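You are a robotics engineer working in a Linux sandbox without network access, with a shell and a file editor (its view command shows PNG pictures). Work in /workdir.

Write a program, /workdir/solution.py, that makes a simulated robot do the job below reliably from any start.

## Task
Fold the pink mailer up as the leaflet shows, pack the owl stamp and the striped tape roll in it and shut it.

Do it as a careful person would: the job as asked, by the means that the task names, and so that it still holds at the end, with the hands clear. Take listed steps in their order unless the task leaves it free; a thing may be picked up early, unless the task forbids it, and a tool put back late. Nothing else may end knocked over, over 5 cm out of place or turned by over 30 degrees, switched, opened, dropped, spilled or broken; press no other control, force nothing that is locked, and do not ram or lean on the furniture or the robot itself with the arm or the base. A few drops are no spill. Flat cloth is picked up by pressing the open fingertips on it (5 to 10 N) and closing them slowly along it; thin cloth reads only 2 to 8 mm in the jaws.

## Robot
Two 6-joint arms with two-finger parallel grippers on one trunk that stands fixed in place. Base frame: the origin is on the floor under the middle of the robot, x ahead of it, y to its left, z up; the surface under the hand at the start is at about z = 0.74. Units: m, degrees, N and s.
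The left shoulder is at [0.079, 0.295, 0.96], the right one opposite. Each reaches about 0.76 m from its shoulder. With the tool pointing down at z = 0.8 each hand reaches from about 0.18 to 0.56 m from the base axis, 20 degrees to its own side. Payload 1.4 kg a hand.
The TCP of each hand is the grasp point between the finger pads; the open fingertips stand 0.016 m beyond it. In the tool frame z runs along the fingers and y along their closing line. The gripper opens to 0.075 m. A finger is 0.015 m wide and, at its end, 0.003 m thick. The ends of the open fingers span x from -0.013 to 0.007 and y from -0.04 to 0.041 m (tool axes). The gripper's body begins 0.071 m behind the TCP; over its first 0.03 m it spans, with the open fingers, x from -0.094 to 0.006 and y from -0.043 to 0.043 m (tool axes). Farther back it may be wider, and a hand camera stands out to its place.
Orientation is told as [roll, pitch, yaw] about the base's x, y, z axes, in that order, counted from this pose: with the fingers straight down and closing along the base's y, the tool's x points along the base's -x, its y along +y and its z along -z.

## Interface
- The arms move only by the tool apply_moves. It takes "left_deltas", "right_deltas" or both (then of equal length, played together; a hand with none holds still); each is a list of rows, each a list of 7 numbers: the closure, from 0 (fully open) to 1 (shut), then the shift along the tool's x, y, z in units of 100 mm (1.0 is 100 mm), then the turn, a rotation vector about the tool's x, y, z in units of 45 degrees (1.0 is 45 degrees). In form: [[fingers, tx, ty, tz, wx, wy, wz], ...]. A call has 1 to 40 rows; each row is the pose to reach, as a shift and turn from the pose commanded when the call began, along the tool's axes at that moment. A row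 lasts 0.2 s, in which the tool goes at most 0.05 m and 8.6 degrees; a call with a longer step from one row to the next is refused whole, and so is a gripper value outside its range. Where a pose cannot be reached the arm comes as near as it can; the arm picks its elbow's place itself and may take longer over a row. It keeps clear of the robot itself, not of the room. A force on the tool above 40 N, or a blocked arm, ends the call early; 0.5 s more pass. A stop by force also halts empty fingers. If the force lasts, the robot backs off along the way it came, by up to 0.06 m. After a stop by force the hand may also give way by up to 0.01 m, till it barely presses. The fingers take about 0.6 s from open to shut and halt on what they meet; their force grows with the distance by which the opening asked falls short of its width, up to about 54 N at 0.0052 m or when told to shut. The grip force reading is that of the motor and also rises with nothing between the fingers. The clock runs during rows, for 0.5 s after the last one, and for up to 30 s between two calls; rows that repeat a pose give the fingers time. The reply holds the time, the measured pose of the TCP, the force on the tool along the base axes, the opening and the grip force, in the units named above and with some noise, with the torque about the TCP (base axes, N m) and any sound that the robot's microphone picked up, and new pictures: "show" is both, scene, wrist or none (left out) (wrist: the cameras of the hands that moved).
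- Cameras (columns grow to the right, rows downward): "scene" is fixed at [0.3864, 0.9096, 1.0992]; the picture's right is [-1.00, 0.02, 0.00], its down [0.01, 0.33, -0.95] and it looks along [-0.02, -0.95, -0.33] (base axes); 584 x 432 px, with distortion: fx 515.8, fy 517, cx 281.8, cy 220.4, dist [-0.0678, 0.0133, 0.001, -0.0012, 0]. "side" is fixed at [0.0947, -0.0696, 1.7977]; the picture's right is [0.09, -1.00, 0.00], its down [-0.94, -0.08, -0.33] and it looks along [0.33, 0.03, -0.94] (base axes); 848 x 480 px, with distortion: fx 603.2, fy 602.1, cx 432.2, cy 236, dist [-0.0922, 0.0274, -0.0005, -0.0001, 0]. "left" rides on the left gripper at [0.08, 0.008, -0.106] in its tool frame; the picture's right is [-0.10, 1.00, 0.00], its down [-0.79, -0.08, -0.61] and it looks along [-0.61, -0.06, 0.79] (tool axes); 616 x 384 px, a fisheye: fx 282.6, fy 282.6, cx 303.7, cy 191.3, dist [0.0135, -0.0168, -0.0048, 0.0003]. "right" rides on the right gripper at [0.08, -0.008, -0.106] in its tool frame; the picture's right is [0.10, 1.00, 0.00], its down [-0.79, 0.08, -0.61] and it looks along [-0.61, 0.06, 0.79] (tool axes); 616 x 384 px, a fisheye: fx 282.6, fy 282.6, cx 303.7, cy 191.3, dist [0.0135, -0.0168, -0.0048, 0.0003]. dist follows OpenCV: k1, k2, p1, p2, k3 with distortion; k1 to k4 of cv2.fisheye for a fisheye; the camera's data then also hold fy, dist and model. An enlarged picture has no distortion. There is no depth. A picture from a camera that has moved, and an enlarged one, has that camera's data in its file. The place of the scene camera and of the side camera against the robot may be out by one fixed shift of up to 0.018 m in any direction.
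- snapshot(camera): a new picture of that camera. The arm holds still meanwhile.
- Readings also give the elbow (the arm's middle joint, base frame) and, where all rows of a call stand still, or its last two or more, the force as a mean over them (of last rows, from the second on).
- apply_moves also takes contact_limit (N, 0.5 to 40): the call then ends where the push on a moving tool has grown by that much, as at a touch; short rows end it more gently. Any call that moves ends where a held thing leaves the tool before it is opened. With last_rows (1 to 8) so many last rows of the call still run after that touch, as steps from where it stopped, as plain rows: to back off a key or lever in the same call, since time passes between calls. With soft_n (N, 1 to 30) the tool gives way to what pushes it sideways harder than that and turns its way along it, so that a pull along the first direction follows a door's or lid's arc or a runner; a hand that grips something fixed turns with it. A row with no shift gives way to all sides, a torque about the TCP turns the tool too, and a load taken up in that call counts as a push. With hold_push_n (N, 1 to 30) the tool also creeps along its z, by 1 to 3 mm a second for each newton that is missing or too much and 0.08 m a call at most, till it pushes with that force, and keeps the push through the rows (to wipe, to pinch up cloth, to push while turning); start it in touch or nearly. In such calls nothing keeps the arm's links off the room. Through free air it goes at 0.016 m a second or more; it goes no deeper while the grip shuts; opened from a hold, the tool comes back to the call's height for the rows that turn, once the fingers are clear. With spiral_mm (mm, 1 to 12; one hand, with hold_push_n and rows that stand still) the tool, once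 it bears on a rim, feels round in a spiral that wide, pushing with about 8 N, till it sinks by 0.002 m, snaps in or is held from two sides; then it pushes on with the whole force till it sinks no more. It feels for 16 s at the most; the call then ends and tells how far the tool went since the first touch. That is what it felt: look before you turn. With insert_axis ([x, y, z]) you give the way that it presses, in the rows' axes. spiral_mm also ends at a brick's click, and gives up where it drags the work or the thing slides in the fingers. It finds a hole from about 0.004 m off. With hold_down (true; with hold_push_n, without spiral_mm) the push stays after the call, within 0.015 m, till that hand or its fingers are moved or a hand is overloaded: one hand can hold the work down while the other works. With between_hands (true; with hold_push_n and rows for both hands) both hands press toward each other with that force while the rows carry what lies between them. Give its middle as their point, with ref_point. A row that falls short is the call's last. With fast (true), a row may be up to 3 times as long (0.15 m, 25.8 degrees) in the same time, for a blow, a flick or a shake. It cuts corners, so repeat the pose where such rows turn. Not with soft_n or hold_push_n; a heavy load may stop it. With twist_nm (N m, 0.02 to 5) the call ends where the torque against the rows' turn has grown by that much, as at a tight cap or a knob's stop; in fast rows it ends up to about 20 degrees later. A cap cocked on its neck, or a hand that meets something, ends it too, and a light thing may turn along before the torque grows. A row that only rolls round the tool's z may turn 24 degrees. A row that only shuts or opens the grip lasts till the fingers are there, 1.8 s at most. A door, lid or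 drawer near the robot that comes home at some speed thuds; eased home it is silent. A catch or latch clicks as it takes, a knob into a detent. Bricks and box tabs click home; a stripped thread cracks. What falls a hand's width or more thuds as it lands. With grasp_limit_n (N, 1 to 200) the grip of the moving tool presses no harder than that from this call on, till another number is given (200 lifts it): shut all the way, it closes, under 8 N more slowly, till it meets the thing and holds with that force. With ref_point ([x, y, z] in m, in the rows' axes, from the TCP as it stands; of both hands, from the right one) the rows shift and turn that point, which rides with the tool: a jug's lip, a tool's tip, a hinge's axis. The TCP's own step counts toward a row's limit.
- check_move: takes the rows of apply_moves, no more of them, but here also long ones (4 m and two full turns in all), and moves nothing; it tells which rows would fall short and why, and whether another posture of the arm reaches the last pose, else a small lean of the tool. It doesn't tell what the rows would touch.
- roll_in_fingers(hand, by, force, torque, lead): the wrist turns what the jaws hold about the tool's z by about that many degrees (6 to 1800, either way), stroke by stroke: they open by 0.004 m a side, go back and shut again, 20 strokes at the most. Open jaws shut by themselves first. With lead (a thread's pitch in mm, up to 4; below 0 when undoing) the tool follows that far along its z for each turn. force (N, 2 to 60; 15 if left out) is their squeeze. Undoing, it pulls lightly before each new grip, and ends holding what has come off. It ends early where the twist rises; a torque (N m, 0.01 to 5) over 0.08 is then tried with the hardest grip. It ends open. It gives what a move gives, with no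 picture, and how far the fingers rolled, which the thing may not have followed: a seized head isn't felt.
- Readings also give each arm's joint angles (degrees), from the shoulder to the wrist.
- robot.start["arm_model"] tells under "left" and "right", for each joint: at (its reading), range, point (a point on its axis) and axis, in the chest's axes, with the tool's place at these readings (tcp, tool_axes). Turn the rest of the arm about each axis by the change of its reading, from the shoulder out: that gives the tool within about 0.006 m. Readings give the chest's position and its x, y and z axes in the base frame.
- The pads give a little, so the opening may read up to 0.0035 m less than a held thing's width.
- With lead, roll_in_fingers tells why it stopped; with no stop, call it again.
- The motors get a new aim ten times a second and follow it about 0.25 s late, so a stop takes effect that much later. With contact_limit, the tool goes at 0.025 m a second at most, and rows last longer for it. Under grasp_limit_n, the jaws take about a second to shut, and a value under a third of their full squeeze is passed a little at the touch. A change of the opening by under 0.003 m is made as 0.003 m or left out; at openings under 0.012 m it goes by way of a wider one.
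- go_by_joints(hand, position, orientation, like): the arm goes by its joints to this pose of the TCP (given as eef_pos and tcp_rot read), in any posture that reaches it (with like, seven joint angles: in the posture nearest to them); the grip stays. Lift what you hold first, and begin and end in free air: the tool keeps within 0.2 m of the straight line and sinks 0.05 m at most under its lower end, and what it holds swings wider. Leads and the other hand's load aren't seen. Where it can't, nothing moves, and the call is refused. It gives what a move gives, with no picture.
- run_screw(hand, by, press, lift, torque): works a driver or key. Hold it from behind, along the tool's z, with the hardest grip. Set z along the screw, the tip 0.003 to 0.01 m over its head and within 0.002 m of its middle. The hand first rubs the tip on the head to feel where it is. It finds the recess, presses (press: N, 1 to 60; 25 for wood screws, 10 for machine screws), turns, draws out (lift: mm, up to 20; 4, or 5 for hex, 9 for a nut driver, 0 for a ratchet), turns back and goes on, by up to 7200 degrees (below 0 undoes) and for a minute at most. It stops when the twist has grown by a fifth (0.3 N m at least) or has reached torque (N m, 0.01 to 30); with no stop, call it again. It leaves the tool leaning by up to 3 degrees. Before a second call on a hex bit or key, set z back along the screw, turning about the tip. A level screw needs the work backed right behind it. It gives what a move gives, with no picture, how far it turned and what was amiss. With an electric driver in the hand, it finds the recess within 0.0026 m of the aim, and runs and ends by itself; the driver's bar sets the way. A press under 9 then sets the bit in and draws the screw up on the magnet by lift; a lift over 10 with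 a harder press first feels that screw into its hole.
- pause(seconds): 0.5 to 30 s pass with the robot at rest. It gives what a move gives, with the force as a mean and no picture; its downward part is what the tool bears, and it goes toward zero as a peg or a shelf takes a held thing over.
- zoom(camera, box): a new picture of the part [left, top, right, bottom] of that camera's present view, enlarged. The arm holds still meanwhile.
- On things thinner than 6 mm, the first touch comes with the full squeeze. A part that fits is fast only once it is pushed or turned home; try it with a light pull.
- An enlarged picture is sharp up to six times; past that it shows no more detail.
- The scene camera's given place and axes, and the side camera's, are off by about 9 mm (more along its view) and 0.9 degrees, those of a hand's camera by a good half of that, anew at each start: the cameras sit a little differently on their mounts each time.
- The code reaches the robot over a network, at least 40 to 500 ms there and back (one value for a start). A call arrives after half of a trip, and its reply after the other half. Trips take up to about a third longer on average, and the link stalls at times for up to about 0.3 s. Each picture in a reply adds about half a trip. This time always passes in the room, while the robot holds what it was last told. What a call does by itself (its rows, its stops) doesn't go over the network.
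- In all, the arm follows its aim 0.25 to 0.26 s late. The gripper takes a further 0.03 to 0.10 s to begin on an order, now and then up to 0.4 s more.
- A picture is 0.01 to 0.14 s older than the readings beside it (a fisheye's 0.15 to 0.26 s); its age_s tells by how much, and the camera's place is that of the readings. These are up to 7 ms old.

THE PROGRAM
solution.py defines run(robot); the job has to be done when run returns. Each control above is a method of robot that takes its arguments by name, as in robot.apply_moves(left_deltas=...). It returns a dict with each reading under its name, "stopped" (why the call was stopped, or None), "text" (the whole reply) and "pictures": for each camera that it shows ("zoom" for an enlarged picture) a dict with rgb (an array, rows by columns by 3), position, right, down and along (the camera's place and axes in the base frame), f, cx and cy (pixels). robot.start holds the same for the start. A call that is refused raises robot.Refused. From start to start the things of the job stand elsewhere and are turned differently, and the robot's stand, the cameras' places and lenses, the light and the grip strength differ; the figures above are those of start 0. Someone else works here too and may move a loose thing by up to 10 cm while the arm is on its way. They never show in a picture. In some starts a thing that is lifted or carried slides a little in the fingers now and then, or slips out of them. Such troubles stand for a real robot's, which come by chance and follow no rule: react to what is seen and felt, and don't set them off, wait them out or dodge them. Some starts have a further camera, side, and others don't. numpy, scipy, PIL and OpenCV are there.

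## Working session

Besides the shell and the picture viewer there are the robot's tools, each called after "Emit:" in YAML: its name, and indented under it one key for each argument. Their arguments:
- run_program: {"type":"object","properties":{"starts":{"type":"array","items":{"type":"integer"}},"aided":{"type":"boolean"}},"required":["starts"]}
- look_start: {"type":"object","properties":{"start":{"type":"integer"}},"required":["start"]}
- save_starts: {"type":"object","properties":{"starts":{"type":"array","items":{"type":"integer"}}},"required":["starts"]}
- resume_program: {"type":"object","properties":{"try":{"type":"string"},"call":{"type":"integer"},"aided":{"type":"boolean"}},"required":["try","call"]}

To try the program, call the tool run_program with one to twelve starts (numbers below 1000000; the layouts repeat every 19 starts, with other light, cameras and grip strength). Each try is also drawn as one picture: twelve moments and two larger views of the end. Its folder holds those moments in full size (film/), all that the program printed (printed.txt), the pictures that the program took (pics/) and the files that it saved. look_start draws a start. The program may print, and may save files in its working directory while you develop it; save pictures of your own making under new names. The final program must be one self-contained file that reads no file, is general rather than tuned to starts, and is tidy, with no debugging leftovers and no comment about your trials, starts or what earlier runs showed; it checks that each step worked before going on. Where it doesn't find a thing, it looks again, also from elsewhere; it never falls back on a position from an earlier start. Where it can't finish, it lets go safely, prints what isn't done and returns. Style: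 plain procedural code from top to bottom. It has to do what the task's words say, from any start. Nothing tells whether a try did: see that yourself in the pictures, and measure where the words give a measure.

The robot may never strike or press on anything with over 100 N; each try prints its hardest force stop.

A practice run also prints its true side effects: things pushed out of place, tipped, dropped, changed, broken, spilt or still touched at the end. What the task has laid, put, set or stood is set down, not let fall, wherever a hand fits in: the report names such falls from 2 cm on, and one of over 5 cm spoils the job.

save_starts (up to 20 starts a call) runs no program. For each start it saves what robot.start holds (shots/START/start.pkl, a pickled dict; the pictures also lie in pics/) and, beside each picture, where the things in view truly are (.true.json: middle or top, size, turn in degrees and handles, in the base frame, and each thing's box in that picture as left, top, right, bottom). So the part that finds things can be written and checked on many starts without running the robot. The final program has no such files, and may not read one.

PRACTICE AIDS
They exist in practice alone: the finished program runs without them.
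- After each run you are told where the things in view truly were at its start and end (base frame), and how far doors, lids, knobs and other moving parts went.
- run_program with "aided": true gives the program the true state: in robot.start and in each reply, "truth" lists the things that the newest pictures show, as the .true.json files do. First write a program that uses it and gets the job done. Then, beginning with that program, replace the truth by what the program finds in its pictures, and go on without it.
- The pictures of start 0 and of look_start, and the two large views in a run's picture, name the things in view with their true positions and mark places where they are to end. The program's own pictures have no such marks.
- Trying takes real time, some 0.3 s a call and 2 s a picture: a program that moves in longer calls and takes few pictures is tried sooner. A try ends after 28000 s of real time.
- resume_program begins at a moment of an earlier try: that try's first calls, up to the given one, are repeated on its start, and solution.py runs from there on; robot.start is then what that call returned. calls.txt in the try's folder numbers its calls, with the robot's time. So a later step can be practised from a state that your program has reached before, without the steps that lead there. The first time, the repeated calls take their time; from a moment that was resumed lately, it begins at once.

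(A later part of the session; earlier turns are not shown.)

```bash
cd /workdir/dev/p; cat find.py see.py place.py
```

```text
# ---------------------------------------------------------------- finding things

def cue(view, colour):
    """A picture that is 1 where a colour shows, -1 where another does and 0 where the robot is in the way."""
    pic = view.pic
    logs = np.log(cv2.GaussianBlur(pic['rgb'].astype(np.float32), (0, 0), 0.8) + 6)
    tones = logs - logs[..., 1:2] * [1, 0, 1]
    wood = tones[(tones[..., 0] - tones[..., 2] > 0.4) & (tones[..., 0] + tones[..., 2] < 0.24) & (tones[..., 1] > 4.2)]
    red, light, blue = np.moveaxis(tones - np.median(np.r_[wood[::7], np.tile([0.31, 4.9, -0.32], (100, 1))], 0), 2, 0)
    ink = ramp(cv2.morphologyEx(light, cv2.MORPH_BLACKHAT, np.ones((45, 45))), 0.45, 0.8) * ramp(np.abs(red), 0.45, 0.35)
    timber = ramp(blue, 0.2, 0.08) * ramp(red, 0.35, 0.25) * ramp(light, -1.2, -0.8)
    glare = ramp(pic['rgb'][..., 0].astype(np.float32), 240, 250) * ramp(pic['rgb'][..., 1].astype(np.float32), 235, 225)
    share = {'pink': ramp(blue, 0.2, 0.3) * np.maximum(ramp(red, -0.14, -0.06), glare) * ramp(red, 0.56, 0.44) * ramp(light, -1.4, -1.1),
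             'white': ramp(blue, 0.08, 0.18) * ramp(red, -0.04, -0.12) * ramp(red, -0.5, -0.4) * ramp(light, -0.8, -0.5),
             'teal': ramp(red, -0.34, -0.5) * ramp(light, -1.4, -1.1),
             'wood': timber,
             'wood against ink': (1 - ink) * (1 + timber) / 2}[colour]
    _, blobs = cv2.connectedComponents(view.features[..., 3].astype(np.uint8))
    hidden = (np.isin(blobs, np.r_[blobs[0], blobs[-1], blobs[:, 0], blobs[:, -1]]) & (blobs > 0)).astype(np.uint8)
    ahead = (view.arms - view.camera[:3, 3]) @ view.camera[:3, 2]
    for at, radius, far in zip(project(pic, view.camera, view.arms), np.tile(BALL_RADII, 2), ahead):
        if far > radius + 0.1:
            cv2.circle(hidden, tuple(int(x) for x in at), int(pic['f'] * (radius + 0.008) / far), 1, -1)
    hidden[[0, -1]] = hidden[:, [0, -1]] = 1
    return ((2 * share - 1) * (1 - hidden)).astype(np.float32)


def flat_pose(x, y, yaw):
    return T([x, y, TABLE], rot(UP, yaw))


def flat_place(M):
    return np.array([*M[:2, 3], (np.degrees(np.arctan2(M[1, 0], M[0, 0])) + 270) % 360 - 270])


def laid_out(dots, places):
    """Where a thing's dots are at each of some places (x, y, yaw) on the table."""
    c, s = cs(places[:, 2:])
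    return np.stack([places[:, :1] + c * dots[:, 0] - s * dots[:, 1], places[:, 1:2] + s * dots[:, 0] + c * dots[:, 1], TABLE + dots[:, 2] + 0 * c], -1)


def shown(view, image, points):
    return sample(image, project(view.pic, view.camera, points.reshape(-1, 3)).reshape(len(points), -1, 2))


def shape_scores(views, cues, shape, places):
    """For each view and place, how well the shape's inner dots show its colour and its outer dots don't."""
    points = laid_out(np.r_[shape.inside, shape.outside], places)
    weights = np.r_[[1 / len(shape.inside)] * len(shape.inside), [-1 / max(1, len(shape.outside))] * len(shape.outside)]
    return np.array([shown(view, image, points) @ weights for view, image in zip(views, cues)]) / np.abs(weights).sum()


def locate(views, shape, middle, span, count=1500):
    """The place (x, y, yaw) within a span where a shape shows best, and its score in each view."""
    dice, cues = np.random.default_rng(0), [cue(view, shape.colour) for view in views]
    places, spread = np.r_[[middle], middle + span * dice.uniform(-1, 1, (count, 3))], np.array(span) / count ** (1 / 3)
    for keep in (100, 40, 20, 12, 8, 5, 4, 3, 1):
        scores = shape_scores(views, cues, shape, places)
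        top = np.argsort(-scores.sum(0), kind='stable')[:keep]
        found = places[top[0]], scores[:, top[0]]
        places = np.r_[places[top], np.repeat(places[top], 400 // keep, 0) + spread * dice.normal(size=(400 // keep * keep, 3))]
        spread = spread * 0.7
    return found


def grid(xs, ys, zs):
    return np.array(list(product(xs, ys, zs)), float)


def border(half_x, half_y, z, count=9):
    t = np.linspace(-1, 1, count)
    return np.r_[grid(t * half_x, (-half_y, half_y), [z]), grid((-half_x, half_x), t * half_y, [z])]


def ring(radius, z):
    return np.c_[radius * np.array(cs(np.arange(0, 360, 15))).T, np.full(24, z)]


def make_shapes():
    """For each thing its colour, dots that show it, dots that do not, and points on its body."""
    face = grid(np.linspace(-0.018, 0.018, 13), np.linspace(-0.0225, 0.0225, 16), [0.023])
    owl = (np.hypot(face[:, 0], np.minimum(face[:, 1] + 0.006, 0)) < 0.0105) & (face[:, 1] < 0.0145)
    eyes = np.abs(face[:, 1] - 0.008) < 0.004
    easel = T([0, 0, 0], rot(V, -LEAFLET[2]))
    page = [apply(easel, np.concatenate([border(LEAFLET[0] / 2 + m, LEAFLET[1] / 2 + m, 0) for m in margins]) + LEAFLET[0] / 2 * U)
            for margins in ((-0.005, -0.015, -0.05), (0.008, 0.03))]
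    shapes = {'owl stamp': ('wood against ink', face[~owl], face[owl & ~eyes], np.r_[border(0.021, 0.025, 0.004), border(0.021, 0.025, 0.022)]),
              'tape roll': ('teal', np.r_[ring(0.0175, 0.022), ring(0.0225, 0.022)], np.r_[ring(0.013, 0.022), ring(0.007, 0.022)],
                            np.r_[ring(0.024, 0.004), ring(0.024, 0.022)]),
              'tray': ('white', np.r_[border(0.055, 0.085, 0.007), border(0.042, 0.075, 0.004)], np.r_[border(0.068, 0.098, 0.002), border(0.08, 0.11, 0)],
                       np.r_[border(0.06, 0.09, 0.002, 25), border(0.06, 0.09, 0.008, 25)]),
              'leaflet': ('white', *page, apply(easel, grid(np.linspace(0, LEAFLET[0], 25), np.linspace(-0.5, 0.5, 40) * LEAFLET[1], [0])))}
    return {k: SimpleNamespace(colour=colour, inside=inside, outside=outside, body=body) for k, (colour, inside, outside, body) in shapes.items()}


def mailer_shape(without=()):
    """The mailer as it is folded now; what lies flat is ringed by bare table."""
    frames, inside, outside = panel_frames(np.eye(4), S.angles), [], []
    for name in PANELS:
        if name not in without:
            inside.append(apply(frames[name], PANELS[name].dots[::17]))
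    M = np.array(list(frames.values()))[EDGE_PANEL]
    rim = np.cross(EDGE_ALONG, UP)
    for by, dots in ((-0.004, inside), (0.008, outside)):
        P = np.einsum('nij,nj->ni', M[:, :3, :3], EDGE_POINTS + by * rim) + M[:, :3, 3]
        keep = (EDGE_CREASE == 0) & ~np.isin(EDGE_PANEL, [list(PANELS).index(k) for k in without])
        if by > 0:
            keep &= (P[:, 2] < 0.004) & ~covered(frames, np.array([0, 0, 5.]), P - 0.004 * UP, -1, 1)
        dots.append(P[keep][::6])
    return SimpleNamespace(colour='pink', inside=np.concatenate(inside), outside=outside[0] if len(outside[0]) > 20 else outside[0][:0])


LEAFLET = (0.3, 0.42, 60)
SHAPES = make_shapes()


def table_edge(views):
    """How far ahead the table begins: the nearest strip from which on the views show wood or card."""
    xs, ys = np.arange(S.box[0, 3], 0.1, -0.005), np.linspace(-0.25, 0.4, 60)
    strips = grid(xs, ys, [TABLE]).reshape(len(xs), -1, 3)
    votes = np.concatenate([shown(view, np.maximum(cue(view, 'wood'), cue(view, 'pink')), strips) for view in views], 1)
    bare = (votes > 0.5).sum(1) <= (votes < -0.5).sum(1)
    return xs[np.argmax(np.r_[bare[1:], True])]


# ---------------------------------------------------------------- looking

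FOLD_RANGES = {'back ear': (0, 120), 'front ear': (-50, 120), 'front wall': (0, 110), 'back wall': (0, 96), 'inner wall': (0, 40),
               'lid wing': (0, 120), 'tuck flap': (0, 100), 'lid': (-10, 100)}
MOVED = (0.17, 0.17, 35)


def furnish(without=None):
    """Gathers points on the things that stand round the mailer."""
    S.things = cKDTree(np.concatenate([NOTHING, *[apply(flat_pose(*place), SHAPES[k].body) for k, place in S.places.items() if k != without]]))


def overview():
    """Whole pictures from all cameras, with the free hands out of the way."""
    for h in HANDS:
        if not S.holding[h]:
            park(h)
    return [view_of(k, note(S.robot.snapshot(camera=k))['pictures'][k], S.last) for k in (*S.fixed, *HANDS)]


def glance(point, turn=0, hands=HANDS):
    """A view from a hand that is brought over a point in the mailer's frame; turn picks another side to look from."""
    def ways(yaw, lean):
        R = rot(UP, yaw) @ frame(-UP, U) @ rot(V, lean)
        return [way(point, R, 0., (0.01, 0, 0.15))], abs(lean) * 1e-4 + 0.004 * (1 - cs(yaw - turn)[0])
    found = best(S.box, [(options(ways, product(range(0, 360, 30), range(-30, 31, 15)), card_but(), hands=hands), None)])
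    if found is None:
        raise Trouble('no place to look from')
    park(OTHER[found.worker.hand])
    travel(found.worker.hand, found.worker.ways[0])
    return picture(found.worker.hand)


def survey():
    """Finds the mailer and what stands round it, and sees that both hands' cameras have it in sight."""
    views = overview()
    for view in views:
        S.box = flat_pose(*locate([view], mailer_shape(), (0.4, 0.1, -90), (0.3, 0.4, 180), 20000)[0])
        found = take_in(views)
        if found:
            break
    else:
        raise Trouble('the mailer is not to be seen')
    S.edge = table_edge(found)
    S.places['leaflet'], _ = locate(found, SHAPES['leaflet'], (0.7, 0.15, 0), (0.2, 0.35, 35), 20000)
    for h in set(HANDS) - {view.name for view in found}:
        found += take_in([glance(0.05 * UP, hands=[h])])
    find_tray(found)


def find_tray(views):
    S.places['tray'], _ = locate(views, SHAPES['tray'], (0.42, -0.1, 0), (0.28, 0.32, 90), 8000)
    for name in ITEMS:
        if name not in S.packed:
            find_item(views, name, S.places['tray'], 0.16)
    furnish()
    show_places()  #D


def find_item(views, name, middle, span):
    """Looks for a thing round a place and tells whether it shows there."""
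    places = [locate([view], SHAPES[name], middle, (span, span, 180), int(3000 + 3e5 * span ** 2)) for view in views]
    place, (score,) = max(places, key=lambda found: found[1][0])
    print('   item', name[:4], *['%s%s%.2f' % (v.name[0], np.round(p * [1000, 1000, 1]), s[0]) for v, (p, s) in zip(views, places)], item_truth(name))  #D
    if score > 0.5:
        S.places[name] = place
    return score > 0.5


def outline_share(view, without=()):
    """How much of the mailer's outline shows where it is thought to be."""
    e = visible_edges(view, S.box, S.angles, ~np.isin(list(PANELS), without))
    if not len(e.points):
        return 0.
    clear = e.free & (sample(view.features, e.at[None])[0, :, 3] < 0.3)
    return (clear & (match_edges(view, e, 4, True)[1] > 0)).sum() / max(clear.sum(), 30)


def lock(view, without, span=None):
    """Tries a view by itself, after a search within a span if one is given; where the outline fits, notes how its camera stands."""
    before, reaches = deepcopy((S.box, S.angles, S.offset, S.spread)), (20, 14, 9, 6, 4, 3)
    if span:
        view.guess = np.linalg.inv(flat_pose(*locate([view], mailer_shape(without), flat_place(S.box), span, 5000)[0])) @ view.camera
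        reaches = (200, 100, *reaches)
        loosen(0.05, 15)
    observe([view], reaches)
    view.share = outline_share(view, without)  #D
    view.guess = np.linalg.inv(S.box) @ view.camera if outline_share(view, without) > 0.6 else None
    (S.box, S.angles, S.offset, S.spread), view.error = before, np.zeros(6)
    place_camera(view)
    return view.guess is not None


def likely_folds(name):
    """The angles at which a fold may be found; a side's three folds are sought together."""
    if 'outer wall' in name:
        tops = {rest: np.interp(rest, [30, 75, 115, 180], [0, 48, 48, 80]) for rest in range(12, 185, 6)}
        return [dict(zip(carried(name), (a, top, rest - top))) for a in range(2, 91, 4) for rest, top in tops.items() if rest < 40 + 1.7 * a]
    low, high = FOLD_RANGES[name.replace('left ', '').replace('right ', '')]
    return [{name: a} for a in range(low, high + 1, 2)]


def take_in(views, folds=()):
    """Brings the mailer's place and some of its folds up to date; gives the views in which it was found."""
    without = [k for name in folds for k in carried(name)]
    for h in {view.name for view in views} & set(HANDS):
        age_offsets(h)
    lost = [view for view in views if not lock(view, without)]
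    if any([lock(view, without, MOVED) for view in lost]):
        loosen(0.04, 10)
    found, spread = [view for view in views if view.guess is not None], S.spread.copy()
    observe(found, (200, 100, 6, 4, 3))
    if found and folds:
        S.spread = spread
        S.seen = {name: scan(found, name, likely_folds(name)) for name in folds}
        observe(found, (6, 4, 3))
    told(views, lost, folds)  #D
    return found


def look(*cameras, folds=()):
    return take_in([picture(name) for name in cameras], folds)


def check(h, *folds):
    """Sees where the mailer has got to and how some folds have set."""
    loosen(0.006, 2.5)
    if not look(h, *S.fixed, *([] if S.holding[OTHER[h]] else [OTHER[h]]), folds=folds):
        raise Trouble('the mailer is not to be seen')


def still_there(h):
    """Has a hand look at the mailer, and the other cameras too if it sees too little."""
    before = S.box
    if not (look(h) or look(*S.fixed, OTHER[h])) or apart(before, S.box)[0] > 0.015 or apart(before, S.box)[1] > 6:
        raise Trouble('the mailer is not where it was')


def approach(o):
    """Brings a hand to the first waypoint of an option, has it look from there and lays the waypoints out anew."""
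    go_line(o)  #D
    S.tried.append(label(o.hand, o))
    if not S.holding[OTHER[o.hand]]:
        park(OTHER[o.hand])
    travel(o.hand, o.ways[0])
    still_there(o.hand)
    o.ways = o.make(*o.choice)[0] or o.ways
    return o.hand, o.ways


def free_hands():
    """Both hands stop pushing, open a little and draw back; a thing that is being carried is kept."""
    for h in HANDS:
        S.trim[h], S.holding[h] = np.zeros(6), None
        here = np.linalg.inv(S.box) @ true_pose(h)
        if here[2, 3] < 0.25:
            free = way(apply(here, TIP), here[:3, :3], S.grip[h] if S.carrying == h else grip_for(S.last[h + '_opening'] + 0.012))
            try:
                follow(0.008, limit=None if S.carrying == h else 200, **{h: [free, free, free, shifted(free, 0.03 * UP - 0.045 * here[:3, 2])]})
            except Trouble as trouble:
                print(trouble)


# ---------------------------------------------------------------- taking hold

CARD = 2 * HALF
LEANS = range(-30, 41, 10)


def press_ways(spot, across, grip, sign, lean, force):
    """Two fingertips come down on flat card and press it."""
    R = frame(rot(across, lean) @ -UP, sign * np.cross(across, UP))
    tip = corner(R, -UP) * [1, 0, 1]
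    ways = [way(spot + z * UP, R, grip, tip) for z in (0.05, 0.012, CARD)]
    return ways + [pushing(ways[-1], -force * UP)], abs(lean) * 1e-4


def clamp_ways(name, at, sign, lean, force=0, most=180):
    """The fingers take an upright panel by its faces, from above, and press it down; they lean it back to the most that it may stand at."""
    hinge, out, up, axis = crease(name, at)
    along, normal = rot(axis, S.angles[name]) @ out, rot(axis, S.angles[name]) @ up
    R = frame(rot(normal, lean) @ -along, sign * axis)
    place = hinge + (PANELS[name].length - 0.023) * along
    ways = [way(place + z * along, R, 0.55) for z in (0.05, 0.034, 0)] + [way(place, R, 1.), way(place, R, 1., force=-force * along)]
    back, spring = rot(axis, min(0, most - S.angles[name])), 0.4 * np.clip(S.angles[name] - most, 0, 8)
    return ways + [way(hinge + back @ (place - hinge), back @ R, 1., force=-force * along - spring * normal)], abs(lean) * 1.2e-4


def hold(o):
    h, ways = approach(o)
    settle(h, ways[1], 0.002)
    follow(0.005, rest=1, **{h: ways[2:]})
    S.holding[h] = ways[-2::-1]
    line('hold', h, ways[1].point)  #D


def let_go(h):
    ways, S.holding[h] = S.holding[h], None
    follow(0.01, **{h: ways})


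# ---------------------------------------------------------------- placing the mailer

CLEAR = 0.018
WORKSPACE = np.array([[0.24, -0.08, -175], [0.5, 0.32, -5]])
HANDY = np.array([0.39, 0.13, -90])


def card_room(places):
    """How far the mailer stays from the things round it, and its base from the table's edge, at each of some places."""
    M = np.array(list(panel_frames(np.eye(4), S.angles).values()))[EDGE_PANEL[::3]]
    dots = laid_out(np.einsum('nij,nj->ni', M[:, :3, :3], EDGE_POINTS[::3]) + M[:, :3, 3], places)
    base = laid_out(border(0.088, 0.052, 0, 2) if S.angles['back wall'] > 20 else border(0.06, 0.05, 0, 2) + 0.055 * V, places)
    return np.minimum(S.things.query(dots, distance_upper_bound=0.03)[0].min(1), base[..., 0].min(1) - S.edge + 0.008)


def route_to(goal):
    """Places through which the mailer can slide to a goal without brushing anything, or None."""
    here = flat_place(S.box)
    need = min(CLEAR, card_room(here[None])[0]) - 0.004
    middles = [(here + goal) / 2, np.r_[goal[:2], here[2]], np.r_[here[:2], goal[2]]]
    for aside, middle in product([(0, 0, 0), (0, 0.04, 0), (-0.03, 0.02, 0), (-0.03, 0.07, 0)], middles):
        legs = [(here, middle + aside), (middle + aside, goal)]
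        path = np.concatenate([np.linspace(a, b, 2 + int(np.abs((b - a) / [0.012, 0.012, 4]).max()))[1:] for a, b in legs])
        if card_room(path).min() >= need:
            return path


def better_place(jobs, least_cost, top):
    """The route to a place where one of the jobs can be done with more merit than that, or None."""
    here, path = flat_place(S.box), None
    places = np.random.default_rng(0).uniform(*WORKSPACE, (4000, 3))
    if not handles():
        places[:, 2] = here[2]
    places = places[card_room(places) > CLEAR]
    scale = [0.025, 0.025, 6e-5]
    effort = np.linalg.norm((places - here) * scale, axis=1) + np.linalg.norm((places - HANDY) * scale, axis=1) - np.linalg.norm((here - HANDY) * scale)
    for count, i in enumerate(np.argsort(effort)):
        if merit(ROOMY, least_cost) - effort[i] < top or path is not None and count > 250:
            break
        found = best(flat_pose(*places[i]), jobs)
        if found and found.merit - effort[i] > top:
            route = route_to(places[i])
            if route is not None:
                path, top = route, found.merit - effort[i]
                S.why = 'room %.0f cost %.0f/%.0f n%d' % (found.room * 1000, found.cost * 1000, least_cost * 1000, count)  #D
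    return path


def plan(make_jobs):
    """Chooses one of some jobs and the hands' ways for it, after moving the mailer if the arms lack room where it lies."""
    for moves_left in range(4, -1, -1):
        jobs = [job for job in make_jobs() if [] not in job]
        found = best(S.box, jobs)
        least_cost = min([sum(min(group.options[0].cost for group in side) for side in job if side) for job in jobs], default=0)
        if not jobs or not moves_left or found and found.merit > merit(0.012, least_cost + 0.004):
            break
        if moves_left == 4:
            find_tray(overview())
        path = better_place(jobs, least_cost, found.merit + 0.003 if found else -np.inf)
        if path is None:
            break
        print('  move', np.round(flat_place(S.box), 3), '->', np.round(path[-1], 3), S.why, 'from', found and '%.0f cost %.0f' % (found.room * 1000, found.cost * 1000))  #D
        carry([flat_pose(*place) for place in path])
    if found is None:
        raise Trouble('no room for the hands')
    S.room = found.room  #D
    return found.worker, found.helper


def handles():
    """Places on upright panels by which the mailer can be taken."""
    if S.angles['front wall'] > 65:
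        return [('front wall', at) for at in (-0.04, -0.02, 0.02, 0.04)]
    return [(name, 0.0775) for name in BACK_EARS if S.angles[name] > 65]


def taken_along(M, w):
    M = np.linalg.inv(S.box) @ M
    return way(apply(M @ w.pose, w.point), M[:3, :3] @ w.pose[:3, :3], w.grip, w.point, w.force)


def carry_ways(name, at, sign, lean, path):
    ways, _ = clamp_ways(name, at, sign, lean)
    return ways[:4] + [taken_along(M, ways[3]) for M in path] + [taken_along(path[-1], w) for w in ways[2::-1]], 0.01 * (1 + ways[0].pose[2, 2])


def drag_ways(turn, sign, lean, path):
    """With nothing to take hold of, the shut fingers press on the blank's middle and slide it."""
    ways, cost = press_ways(np.array([0, 0.06, 0]), rot(UP, turn) @ U, 1., sign, lean, 9)
    pull = pushing(ways[3], ways[3].force + 3 * unit((np.linalg.inv(S.box) @ path[-1])[:3, 3]))
    return ways + [taken_along(M, pull) for M in path[:-1]] + [taken_along(path[-1], w) for w in ways[::-1]], cost


def carry(path):
    """Slides the mailer along a path, or as far along it as one grasp allows."""
    for share in (1, 0.7, 0.45, 0.25):
        part = path[:int(np.ceil(len(path) * share))]
        ways = [group for name, at in handles() for group in options(carry_ways, product([name], [at], (1, -1), range(-45, 46, 15), [part]), moved=card_but([name]))]
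        found = best(S.box, [(ways or options(drag_ways, product(range(0, 180, 30), (1, -1), (-15, 0, 15), [part]), moved=card_but()), None)])
        if found and found.room > 0.005:
            break
    if not found:
        raise Trouble('the mailer cannot be moved')
    S.room = found.room  #D
    h, ways = approach(found.worker)
    settle(h, ways[1], 0.002)
    follow(0.006, rest=1, **{h: ways[2:4]})
    before = true_pose(h)
    follow(0.012, 4, rest=1, **{h: ways[4:-3]})
    if handles():
        settle(h, ways[-4], 0.003)
    after = true_pose(h)
    line('carried', h, TIP)  #D
    follow(0.01, **{h: ways[-3:]})
    R = rotv(logr(after[:3, :3] @ before[:3, :3].T) * UP)
    S.box = T((apply(after, TIP) - R @ apply(before, TIP)) * [1, 1, 0], R) @ S.box
    loosen(0.008, 3)
    check(h)
```

```bash
cd /workdir/dev/p; cat ops.py
```

```text
# ---------------------------------------------------------------- folding flaps

CREASE_STIFFNESS = 1.9


def kept(angle):
    """The fold that a crease keeps after it was bent this far."""
    return 0.575 * max(angle - 9, 0)


def moment(name, angle):
    """What it takes to hold a crease at this angle."""
    if name == 'front wall':
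        return 0.22 * ramp(angle - S.angles[name], 0, 12)
    return CREASE_STIFFNESS * PANELS[name].width * np.radians(max(0, angle - max(S.angles[name], kept(angle))))


def side_of(name):
    return SIDE[name.split()[0]]


def flip_ways(name, at, sign, lean):
    hinge, out, _, axis = crease(name, at)
    behind = 0.01 if name in INNER_WALLS else 0.008
    span = PANELS[name].length + behind
    grip = grip_for(span + 0.005)
    R = rot(axis, -np.degrees(CARD / span) - 0.5) @ frame(rot(out, lean) @ -UP, sign * axis)
    finger = -np.sign(R[:, 1] @ out)
    tip = np.array([corner(R, -UP)[0], finger * HALF_OPEN * (1 - grip), 0.016])
    place = hinge - behind * out + HALF * UP
    ways = [way(place + z * UP, R, grip, tip) for z in (0.06, 0.005, -0.003)]
    ways.append(way(place + 0.25 * span * out - 0.002 * UP, R, grip, tip - 0.25 * span * finger * V, -17 * UP))
    tip = tip * [1, 0, 1] + finger * (span / 2 + 0.001) * V
    ways += [way(place - 0.001 * out, rot(axis, a) @ R, grip, tip, -17 * UP) for a in np.linspace(3, 45, 8)]
    return ways + [shifted(ways[-1], 0.04 * (UP - ways[-1].pose[:3, 2]))], abs(lean) * 1e-4


def flip(names):
    """One finger presses behind a flat flap's crease, the other grips its edge, and the hand tips the flap up."""
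    def jobs():
        spots = {name: [0.0775] if name in BACK_EARS else [-0.028, 0.028] if name in INNER_WALLS else [-0.045, 0.045] for name in names}
        return [(options(flip_ways, product([name], spots[name], (1, -1), LEANS), card_but()), None) for name in names]

    o, _ = plan(jobs)
    S.folds = o.choice[:1]
    h, ways = approach(o)
    settle(h, ways[1])
    follow(0.003, rest=1, **{h: ways[2]})
    follow(0.005, rest=1, **{h: ways[3]})
    line('press', h, ways[1].point, h, ways[1].point * [1, -1, 1])  #D
    ways[3].grip += 0.25
    follow(rest=1, limit=11, **{h: ways[3]})
    line('grip', h, ways[4].point)  #D
    length = PANELS[o.choice[0]].length
    for w, gap in zip(ways[4:-1], np.interp(range(8), [0, 4, 7], [S.last[h + '_opening'] - 0.0015, length - 0.004, length - 0.006])):
        w.grip = grip_for(gap)
    follow(0.02, 6.5, limit=20, **{h: ways[4:-1]})
    line('turn', h, ways[4].point)  #D
    R, wide = ways[-2].pose[:3, :3], min(S.last[h + '_opening'] / 2 + 0.004, HALF_OPEN)
    tip = ways[-2].point * [1, 0, 1] + np.sign(ways[-2].point[1]) * wide * V
    free = way(in_box(h, tip - np.sign(tip[1]) * 0.004 * V), R, grip_for(2 * wide), tip)
    follow(rest=1, limit=200, **{h: pushing(free, -6 * UP)})
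    follow(**{h: [shifted(free, z * UP) for z in (0.015, 0.06)]})
    expect(o.choice[0], kept(38), 5)
    check(h, *S.folds)


def sweep_ways(name, at, tilt, lean, roll, end):
    """The shut fingers get under a raised flap, lift its edge with their side and push it over with their tip."""
    hinge, out, up, axis = crease(name, at)
    length, begin = PANELS[name].length, S.angles[name]
    R = frame(-up - np.tan(np.radians(tilt)) * out + np.tan(np.radians(lean)) * axis, -out) @ rot(UP, roll)
    tip = corner(np.eye(3), R.T @ rot(axis, 90 - tilt) @ up)
    shank = unit(np.array([0.0065 if tip[0] > 0.004 else tip[0] * 1.2, tip[1] * 2.2, 0]) - tip)
    rise = R @ shank
    steep = np.degrees(np.arctan2(rise @ up, rise @ out))
    floor = 0.002 + (R @ (tip - corner(R, -up))) @ up
    ways = []
    for a in np.linspace(begin, end, 2 + int((end - begin) / 8)):
        along, normal = rot(axis, a) @ out, rot(axis, a) @ up
        if a < steep:
            deep = np.clip((length * along @ up - floor) / (rise @ up), 0.003, 0.013)
            point, radius, push = tip + shank * deep, length, rot(axis, steep) @ up
        else:
            point, radius, push = corner(R, normal), length - 0.013, normal
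        ways.append(way(hinge + radius * along - HALF * normal, R, 1., point, moment(name, a) / radius * push / (push @ normal)))
    ways = [shifted(ways[0], 0.02 * out + 0.035 * up), shifted(ways[0], 0.015 * out + 0.002 * up), *ways]
    return ways if steep < 70 else None, steep * 2e-4 + abs(lean) * 1e-4


def sweep_job(name):
    if name == 'front wall':
        spots, end, holds = (-0.045, -0.025, 0.025, 0.045), 134, [(u * U + 0.032 * V, U) for u in (-0.04, 0, 0.04)]
    else:
        spots, end, holds = [0.0775], 165, [(-side_of(name) * u * U + 0.083 * V, across) for u in (0.01, 0.03, 0.05) for across in (U, V)]
    swept = [card_points(carried(name), **{name: a}) for a in (70, 100, 130, 150, 165)]
    return (options(sweep_ways, product([name], spots, (25, 35, 45), range(-30, 31, 15), range(-90, 91, 30), [end]), card_but(carried(name)), most=200),
            options(press_ways, [(*spot, 0.6, sign, lean, 17) for spot, sign, lean in product(holds, (1, -1), range(-30, 31, 10))], card_but((), *swept)))


def sweep(names):
    """Folds a raised flap far over, so that it springs back to upright, while the other hand holds the blank down."""
    o, helper = plan(lambda: [sweep_job(name) for name in names])
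    name, at, end = o.choice[0], o.choice[1], o.choice[-1]
    S.folds = carried(name)
    hold(helper)
    h, ways = approach(o)
    hinge, out, up, axis = crease(name, at)
    settle(h, ways[1], 0.0015)
    track(h, ways[2:])
    if name == 'front wall':
        # Its ears meet the blank now, so the wall takes a firm push and some time.
        last = ways[-1]
        follow(0.002, **{h: [way(hinge + rot(axis, a) @ (apply(last.pose, last.point) - hinge), last.pose[:3, :3], 1., last.point,
                                 min(12, 5 + a) * unit(-up - 0.35 * out)) for a in range(5, 26, 5)]})
        line('hard', h, last.point, helper.hand, TIP)  #D
        note(S.robot.pause(seconds=30))
        line('waited', h, last.point)  #D
        for ear in FRONT_EARS:
            expect(ear, -22, 10)
    S.trim[h] *= 0
    back = [pushing(w, w.force * t) for w, t in zip(ways[::-1], np.linspace(1, 0, 1 + int((end - kept(end) + 12) / 8)))]
    follow(0.008, **{h: back + [shifted(back[-1], 0.015 * out + 0.01 * up), shifted(back[-1], 0.03 * out + 0.06 * up)]})
    expect(name, 89, 6)
    let_go(helper.hand)
    check(h, *S.folds)


def curl_ways(name, at, radius, sign, lean):
    """One open finger takes a flap round its upright crease; then both pinch it against the panel that it hangs on."""
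    hinge, out, up, axis = crease(name, at)
    rising = axis * np.sign(axis @ UP)
    c, s = cs(lean)
    R = frame(-c * rising - s * out, sign * (c * out - s * rising))
    finger, ways = np.sign(R[:, 1] @ up), []
    ahead = R.T @ -out * 0.018 * np.tan(np.radians(max(0, 41 - lean))) * (sign > 0)
    for a in [*np.arange(S.angles[name], 150, 12), 158]:
        along, normal = rot(axis, a) @ out, rot(axis, a) @ up
        place = hinge + radius * along - HALF * normal
        grip = grip_for(radius + 0.018 if a < 100 else (place - hinge) @ up + HALF + 0.003 * ramp(a, 140, 100))
        push = moment(name, a) / radius * normal
        ways.append(way(place, R, grip, corner(R, normal, grip, finger) + ahead * ramp(a, 0, 25), push if a < 100 else (push @ out) * out))
    ways.append(way(hinge - radius * out + 0.003 * up, R, 1., corner(R, -out) * [1, 0, 1] + ahead))
    behind = shifted(ways[0], (0.018 * cs(min(S.angles[name], 0))[1] - 0.011) * up)
    return [shifted(behind, -0.03 * R[:, 2] - 0.015 * up), shifted(behind, -0.015 * R[:, 2] - 0.005 * up), behind, *ways], 0.3 * np.linalg.norm(ahead)


def curl_job(name):
    at, radius, held, spots, force, most = ((-0.0856, 0.033, 'front wall', (0.022, 0.04), 12, 84) if name in FRONT_EARS
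                                            else (0.1745, 0.038, 'tuck flap', (0, 0.02, 0.04), 2, 180))
    swept = [card_points([name], **{name: a}) for a in (45, 90, 135, 172)]
    touched = [name, PANELS[name].parent, held]
    holds = product([held], [-side_of(name) * u for u in spots], (1, -1), range(-60, 61, 15), [force], [most])
    return (options(curl_ways, product([name], [at], [radius], (1, -1), range(0, 91, 15)), card_but(touched), np.concatenate([card_points(touched), *swept])),
            options(clamp_ways, holds, card_but([held], *swept), card_points([held])))


def curl(names):
    """Folds a flap on an upright panel right over while the other hand steadies the panel."""
    o, helper = plan(lambda: [curl_job(name) for name in names])
    name, held = o.choice[0], helper.choice[0]
    S.folds, set_before = [held, name], S.angles[held]
    hold(helper)
    expect(held, min(set_before, helper.choice[-1]), 3)
    check(helper.hand)
    h, ways = approach(o)
    follow(0.01, **{h: ways[1]})
    settle(h, ways[2], 0.002)
    track(h, ways[3:-1])
    follow(0.005, rest=3, **{h: ways[-1]})
    line('pinched', h, ways[-1].point, helper.hand, TIP)  #D
    S.trim[h] *= 0
    back = [pushing(w, NO_FORCE) for w in ways[3:-1][:-8:-1]]
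    follow(0.008, **{h: back + [shifted(back[-1], -0.07 * back[-1].pose[:3, 2])]})
    let_go(helper.hand)
    expect(name, 93, 6)
    expect(held, set_before, 2)
    check(h, name)


# ---------------------------------------------------------------- back wall and sides

SQUARE = 89.5


def raise_ways(ear, sign, lean, fold, end):
    """The hand takes a back ear and turns the back wall up by it."""
    hinge, out, up, axis = crease(ear, 0.076)
    along, free, back = rot(axis, fold) @ out, rot(axis, S.angles[ear]) @ out, np.cross(up, U)
    c, s = cs(lean)
    R = frame(-c * along - s * back, sign * back)
    ways = [way(hinge + r * free, R, 0.5) for r in (0.07, 0.056)] + [way(hinge + 0.024 * along, R, grip) for grip in (0.5, 1.)]
    hinge, out, up, axis = crease('back wall', side_of(ear) * 0.085)
    for a in np.linspace(S.angles['back wall'], end, 10)[1:]:
        pose, lever = swung(ways[3], hinge, axis, a - S.angles['back wall']).pose, np.interp(a, [50, 87], [0.06, 0.0264])
        at = hinge - lever * V
        ways.append(way(at, pose[:3, :3], 1., apply(np.linalg.inv(pose), at), -moment('back wall', a) / lever * UP))
    return ways, abs(fold - 88) * 1.5e-4 + max(0, 87 - end) * 1e-3


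def raisings(ear, ends):
    moving = carried('back wall')
    return options(raise_ways, product([ear], (-1, 1), range(12, 61, 8), (100, 88, 76), ends), card_but(moving), moved=card_points(set(moving) - {ear}))


def raise_wall(o):
    h, ways = approach(o)
    settle(h, ways[1], 0.002)
    follow(0.005, rest=1, **{h: ways[2:4]})
    line('clamped', h, TIP)  #D
    follow(0.008, 3, rest=1, **{h: ways[4:]})
    line('raised %s' % np.round(apply(ways[-1].pose, TIP) * 1000), h, TIP)  #D
    return h, ways


def hold_wall_up(o):
    """Raises the back wall till it is seen to stand square, for else its ears are in the way of the sides."""
    h, ways = raise_wall(o)
    S.holding[h], w, (hinge, _, _, axis) = True, ways[-1], crease('back wall')
    expect('back wall', SQUARE, 3)
    expect(o.choice[0], o.choice[3], 4)
    for _ in range(4):
        check(h, 'back wall')
        if abs(SQUARE - S.angles['back wall']) < 1.5:
            break
        w = swung(w, hinge, axis, np.clip(SQUARE - S.angles['back wall'], -5, 8))
        follow(0.004, 2, rest=1, **{h: w})
    if abs(SQUARE - S.angles['back wall']) > 5:
        raise Trouble('the back wall does not stand up')


def free_ear(h):
    """Opens a hand where it stands and draws it off the ear."""
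    S.trim[h] *= 0
    here = np.linalg.inv(S.box) @ true_pose(h)
    free = way(apply(here, TIP), here[:3, :3], S.grip[h])
    follow(0.005, **{h: free})
    free.grip = 0.5
    follow(0.008, **{h: [free, free, shifted(free, -0.022 * here[:3, 2]), shifted(free, -0.032 * here[:3, 2] + 0.03 * UP)]})
    S.holding[h] = None


def crease_back_wall(_):
    """Stands the back wall up and lets it spring back half way."""
    o, _ = plan(lambda: [(raisings(ear, (87, 72)), None) for ear in BACK_EARS])
    S.folds, begin, end = ['back wall', o.choice[0]], S.angles['back wall'], o.choice[-1]
    h, ways = raise_wall(o)
    note(S.robot.pause(seconds=30))
    line('waited', h, TIP)  #D
    angles = np.linspace(begin, end, 10)
    follow(0.008, 3, **{h: [pushing(w, w.force * ramp(a, kept(end), end)) for w, a in zip(ways[:2:-1], angles[::-1]) if a > kept(end) - 4]})
    line('down', h, TIP)  #D
    free_ear(h)
    expect('back wall', kept(end), 5)
    expect(o.choice[0], S.angles[o.choice[0]], 5)
    check(h, *S.folds)


def side_panels(side):
    return [side + k for k in (' outer wall', ' wall top', ' inner wall')]


# Stages of rolling a side: steps, the three folds, the finger's place on the inner wall, its push and the hand's tilt.
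ROLL = [(2, 2, 9, 36, 0.047, 1.5, 45), (5, 48, 10, 36, 0.047, 1.2, 24), (4, 88, 3, 21, 0.008, 1.8, 20), (2, 92, 15, 36, 0.008, 9, 15),
        (6, 91, 102, 38, 0.010, 10, 9), (2, 90, 70, 27, 0.014, 4, 15), (2, 88, 64, 25, 0.05, 1.5, 15), (2, 90, 88, 32, 0.052, 2.8, 3),
        (3, 90, 96, 61, 0.054, 2.8, -6), (2, 90, 79, 89, 0.054, 0, -3), (2, 90, 70, 110, 0.054, 0, 0)]
SCRAPE = 5
DOUBLE_WALL = (0.0098, 0.0094)


def side_ways(side, at, sign, lean, steepest):
    """One finger lifts a side flap and takes it over the ears; the other comes down outside, and both pinch the double wall."""
    names, (outer, _, inner) = side_panels(side), [PANELS[k] for k in side_panels(side)]
    out, axis = outer.out, outer.axis
    upright, ways = frame(rot(out, lean) @ -UP, sign * axis), []
    finger = -np.sign(upright[:, 1] @ out)
    now, stages = [S.angles[k] for k in names], [np.array([0, 0, 17, 0.047, 0, 45])]
    for steps, *stage in ROLL:
        stages += list(np.linspace(stages[-1], stage, steps + 1)[1:])
    if sum(now) < 100:
        stages = [[*now, *stages[0][3:]]] + [stage for stage in stages if sum(stage[:3]) > sum(now) + 4]
    else:
        # It has been rolled before and has sprung open: the outer finger stands it up again.
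        stages = [stage for stage in stages[-10:-4] if sum(stage[1:3]) > sum(now[1:])] + stages[-4:]
        for a in np.linspace(min(now[0], 88), 90, 5):
            M, R = folded(names[0], a), rot(axis, -min(steepest, 15 + 0.7 * (90 - a))) @ upright
            ways.append(way(apply(M, outer.hinge + at * V + 0.05 * out - HALF * UP), R, 0.15, corner(R, M[:3, 2], 0.15, -finger), 1.5 * M[:3, 2]))
    for *folds, radius, force, tilt in stages:
        M, total = np.linalg.multi_dot([folded(k, a) for k, a in zip(names, folds)]), sum(folds)
        R, normal = rot(axis, -min(tilt, steepest)) @ upright, M[:3, 2]
        edge, shank = apply(M, inner.hinge + at * V + inner.length * out - HALF * UP), unit([0, 0.2 * finger, -1])
        if R @ shank @ normal > 0 and total < 90:
            floor = 0.002 + R @ (corner(R, normal) - corner(R, -UP)) @ UP
            place, along = edge, shank * np.clip((edge[2] - floor) / (R @ shank)[2], 0.003, inner.length - radius)
        else:
            place, along = edge - (inner.length - radius) * M[:3, :3] @ out, 0
        grip = grip_for((outer.hinge - place) @ out / abs(R[:, 1] @ out) + np.interp(total, [185, 205, 250, 270], [0.01, 0.003, 0.002, 0.002]))
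        ways.append(way(place, R, grip, corner(R, normal, grip, finger) + along, force * (normal if total < 180 else normal * UP)))
    ways[-1].grip = grip_for(DOUBLE_WALL[0])
    ways.append(pushing(ways[-1], -9 * UP))
    return [shifted(ways[0], 0.02 * out + 0.035 * UP), shifted(ways[0], 0.018 * out + 0.002 * UP), *ways], abs(lean) * 5e-5


def side_job(side):
    """Till a side locks the back wall, the other hand holds that up by its far ear; then it holds the box by a wall."""
    far, inside = OTHER[side], [side + ' front ear', side + ' back ear']
    choices = product([side], (-0.028, -0.014, 0, 0.014), (1, -1), range(-30, 31, 10), (30, 45))
    workers = options(side_ways, choices, card_but(side_panels(side) + inside, **{'back wall': SQUARE}))
    if far not in S.locked:
        return workers, raisings(far + ' back ear', [SQUARE])
    front = product(['front wall'], [SIDE[far] * u for u in (0.02, 0.045)], (1, -1), range(-60, 61, 15), [10])
    flank = product([far + ' outer wall'], (-0.02, 0, 0.02), (1, -1), range(-60, 61, 15), [10])
    return workers, (options(clamp_ways, front, card_but(['front wall']), card_points(['front wall']))
                     + options(clamp_ways, flank, card_but(side_panels(far) + [far + ' front ear', far + ' back ear'])))


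def roll_side(sides):
    """Rolls a side over the ears till its tab clicks into the slot."""
    o, helper = plan(lambda: [side_job(side) for side in sides])
    side = o.choice[0]
    S.folds = ['back wall', side + ' outer wall']
    if S.locked:
        hold(helper)
        check(helper.hand)
    else:
        hold_wall_up(helper)
    h, ways = approach(o)
    settle(h, ways[1], 0.0015)
    track(h, ways[2:-SCRAPE], 0.004)
    S.trim[h] *= 0.3
    S.clicks = 0
    for w in ways[-SCRAPE:-1]:
        follow(0.004, 3, rest=1, **{h: w})
        line('scrape %s g%.1f' % (np.round(apply(w.pose, w.point) * 1000), S.last[h + '_grasp_force']), h, w.point)  #D
    seat_tab(h, ways[-1].pose[:3, :3])
    for name, angle in zip(side_panels(side) + [side + ' front ear', side + ' back ear'], (90, 81, 99, 90, 90)):
        expect(name, angle, 1.5)
    check(h, side + ' outer wall')
    if sum(S.angles[name] for name in side_panels(side)) < 255:
        raise Trouble('the side has sprung open')
    for name, angle in zip(side_panels(side), (90, 88, 92)):
        expect(name, angle, 1)
    for _ in range(3):
        press_top(side, h)
        if S.clicks:
            break
    else:
        raise Trouble('the tab has not clicked')
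    (let_go if S.locked else free_ear)(helper.hand)
    S.locked.append(side)
    check(helper.hand)


def seat_tab(h, R):
    """The fingers slide down the loosely pinched double wall till its tab clicks into the slot."""
    S.trim[h] *= 0
    flat, low = in_box(h) * [1, 1, 0], corner(R, -UP)
    for i, gap in enumerate(DOUBLE_WALL):
        if S.clicks:
            break
        if i or in_box(h, low)[2] < 0.014:
            top = way(flat + 0.028 * UP, R, grip_for(0.016))
            follow(0.006, **{h: [way(in_box(h), R, top.grip), top]})
            follow(rest=2, **{h: way(flat + 0.028 * UP, R, grip_for(gap))})
        begin = in_box(h)[2]
        for force in (4, 7, 10, 13):
            follow(0.004, rest=1, **{h: way(flat + (begin - 0.007) * UP, R, grip_for(gap), force=-force * UP)})
            line('slide %.1f %d g%.1f' % (gap * 1000, force, S.last[h + '_grasp_force']), h, TIP)  #D
            if in_box(h)[2] < begin - 0.007:
                break
        follow(0.01, **{h: way(in_box(h), R, grip_for(gap), force=-2 * UP)})
    free = way(in_box(h), R, grip_for(0.024))
    follow(0.01, **{h: [free, free, shifted(free, 0.075 * UP)]})


def press_top(side, h):
    """Presses the top of a double wall, which sends the tab right home."""
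    spots = [SIDE[side] * 0.083 * U + v * V + 0.064 * UP for v in (-0.025, -0.01, 0.005)]
    presses = options(press_ways, product(spots, [V, U], [0.75, 1.], (1, -1), range(-30, 31, 10), [15]), card_but(side_panels(side)), hands=[h])
    found = [o for o in rated(presses, S.box) if (o.choice[1] is V) == (o.choice[2] < 1) and arm_room(o.balls, balls_now(OTHER[h])) > 0.008]
    if found:
        hold(found[0])
        let_go(h)


# ---------------------------------------------------------------- the lid

def bend_ways(at, sign, lean, turn, end=122):
    """The hand takes the tuck flap and turns it over, bearing down on the lid; it opens, and one finger presses the flap on."""
    ways, cost = clamp_ways('tuck flap', at, sign, lean)
    hinge, out, up, axis = crease('tuck flap', at)
    fold = apply(np.linalg.inv(ways[3].pose), hinge)
    ways, held = ways[:4], ways[3].pose[:3, :3]
    for a in np.linspace(S.angles['tuck flap'], turn, 8):
        R = rot(axis, a - S.angles['tuck flap']) @ held
        ways.append(way(hinge + 0.004 * ramp(a, 0, 20) * up, R, 1., fold, -5 * out - 1.5 * ramp(a, 0, 20) * up))
    finger = -np.sign(held[:, 1] @ up)

    def on_flap(a, gap, force):
        along, normal = rot(axis, a) @ out, rot(axis, a) @ up
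        tip = corner(R, -(rot(axis, turn) @ out), grip_for(gap), finger) * [1, 0, 1] + finger * gap / 2 * V
        return way(hinge + 0.015 * up + 0.039 * along - HALF * normal, R, grip_for(gap), tip, force * (-out - 0.3 * up))

    ways += [on_flap(a, 0.04, 4.5) for a in np.linspace(turn + 2, end + 9, 7)]
    ways += [on_flap(a, 0.04, force) for a, force in ((end - 10, 3), (end - 30, 1.5))] + [on_flap(55, 0.07, 0)]
    return ways + [shifted(ways[-1], 0.012 * out - 0.045 * R[:, 2])], cost + (75 - turn) * 3e-4


def bend_tuck(_):
    o, _ = plan(lambda: [(options(bend_ways, product((-0.04, 0, 0.04), (1, -1), range(-60, 61, 15), (60, 75)), card_but(['tuck flap'])), None)])
    S.folds = ['lid', 'tuck flap']
    h, ways = approach(o)
    settle(h, ways[1], 0.002)
    follow(0.005, rest=1, **{h: ways[2:4]})
    follow(0.004, 3, **{h: ways[4:12]})
    line('turned', h, ways[11].point)  #D
    track(h, ways[12:19])
    note(S.robot.pause(seconds=20))
    line('waited', h, ways[18].point)  #D
    S.trim[h] *= 0
    follow(0.008, **{h: ways[19:]})
    expect('tuck flap', 66, 6)
    expect('lid', S.angles['lid'] + 7, 4)
    loosen(0.01, 2)
    check(h, *S.folds)


def on_lid(lid, tuck, name, v):
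    """A point on the outside of the lid or of the tuck flap, with the lid this far over from upright."""
    M = folded('back wall', S.angles['back wall']) @ folded('lid', lid + 90 - S.angles['back wall'])
    return apply(M if name == 'lid' else M @ folded(name, tuck), v * V)


# Stages of shutting: the lid's lean, the tuck flap's fold and the push down.
SHUT = [(11, 78, 1.5), (15, 94, 2.5), (16, 106, 3), (17, 117, 3.5), (19, 128, 4), (28, 128, 4), (37, 128, 4.5), (46, 127, 4.5),
        (54, 124, 5), (61, 119, 5), (68, 114, 5.5), (75, 107, 5.5)]


def close_ways(at, sign, lean, reach):
    """One fingertip presses the tuck flap down; the other meets the lid, and both pinch them into a roof and lead it in."""
    upright, ways = frame(rot(V, lean) @ -UP, sign * U), []
    rear = np.sign(upright[:, 1] @ V)
    lid, tuck = S.angles['lid'] + S.angles['back wall'] - 90, S.angles['tuck flap']

    def tips(place, tilt, gap, down, finger):
        return way(place + at * U, rot(U, tilt) @ upright, grip_for(gap), [corner(upright, -UP)[0], finger * gap / 2, 0.016], -down * UP)

    for a, t, down in [(lid, tuck, 0)] + [(max(a, lid + 3), max(t, tuck + 8) if a < 20 else t, down) for a, t, down in SHUT]:
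        front = np.maximum(on_lid(a, t, 'tuck flap', 0.2495), [-1, -0.045, 0.069])
        span = on_lid(a, t, 'lid', 0.2135 - reach) - front
        tilt, gap = np.degrees(np.arctan2(span @ UP, span @ V)), np.linalg.norm(span) + 0.012 * ramp(t, 105, 80)
        ways.append(tips(front, max(tilt, -14), min(0.075, gap), down, -rear))
    for a, share in ((77, 0.8), (82, 0.4), (87, 0.1), (90, 0)):
        ways.append(tips(on_lid(a, 0, 'lid', 0.2135 - reach), tilt * share, gap + 0.012, 6, rear))
    return [shifted(ways[0], 0.035 * UP), shifted(ways[0], 0.008 * UP), *ways], abs(lean) * 1e-4


def close_lid(_):
    o, _ = plan(lambda: [(options(close_ways, product((-0.015, 0, 0.015), (1, -1), range(-30, 31, 15), [0.045]), card_but(carried('lid') + ['front wall'])), None)])
    S.folds = ['lid', 'tuck flap']
    h, ways = approach(o)
    settle(h, ways[1], 0.002)
    track(h, ways[2:], 0.004)
    S.trim[h] *= 0
    follow(rest=2, **{h: pushing(ways[-1], -10 * UP)})
    line('pressed', h, ways[-1].point)  #D
    follow(0.01, **{h: [pushing(ways[-1], NO_FORCE), shifted(ways[-1], 0.06 * UP)]})
    expect('lid', 90, 3)
    expect('tuck flap', 89, 2)
    loosen(0.01, 2)
    check(h, 'lid')
```

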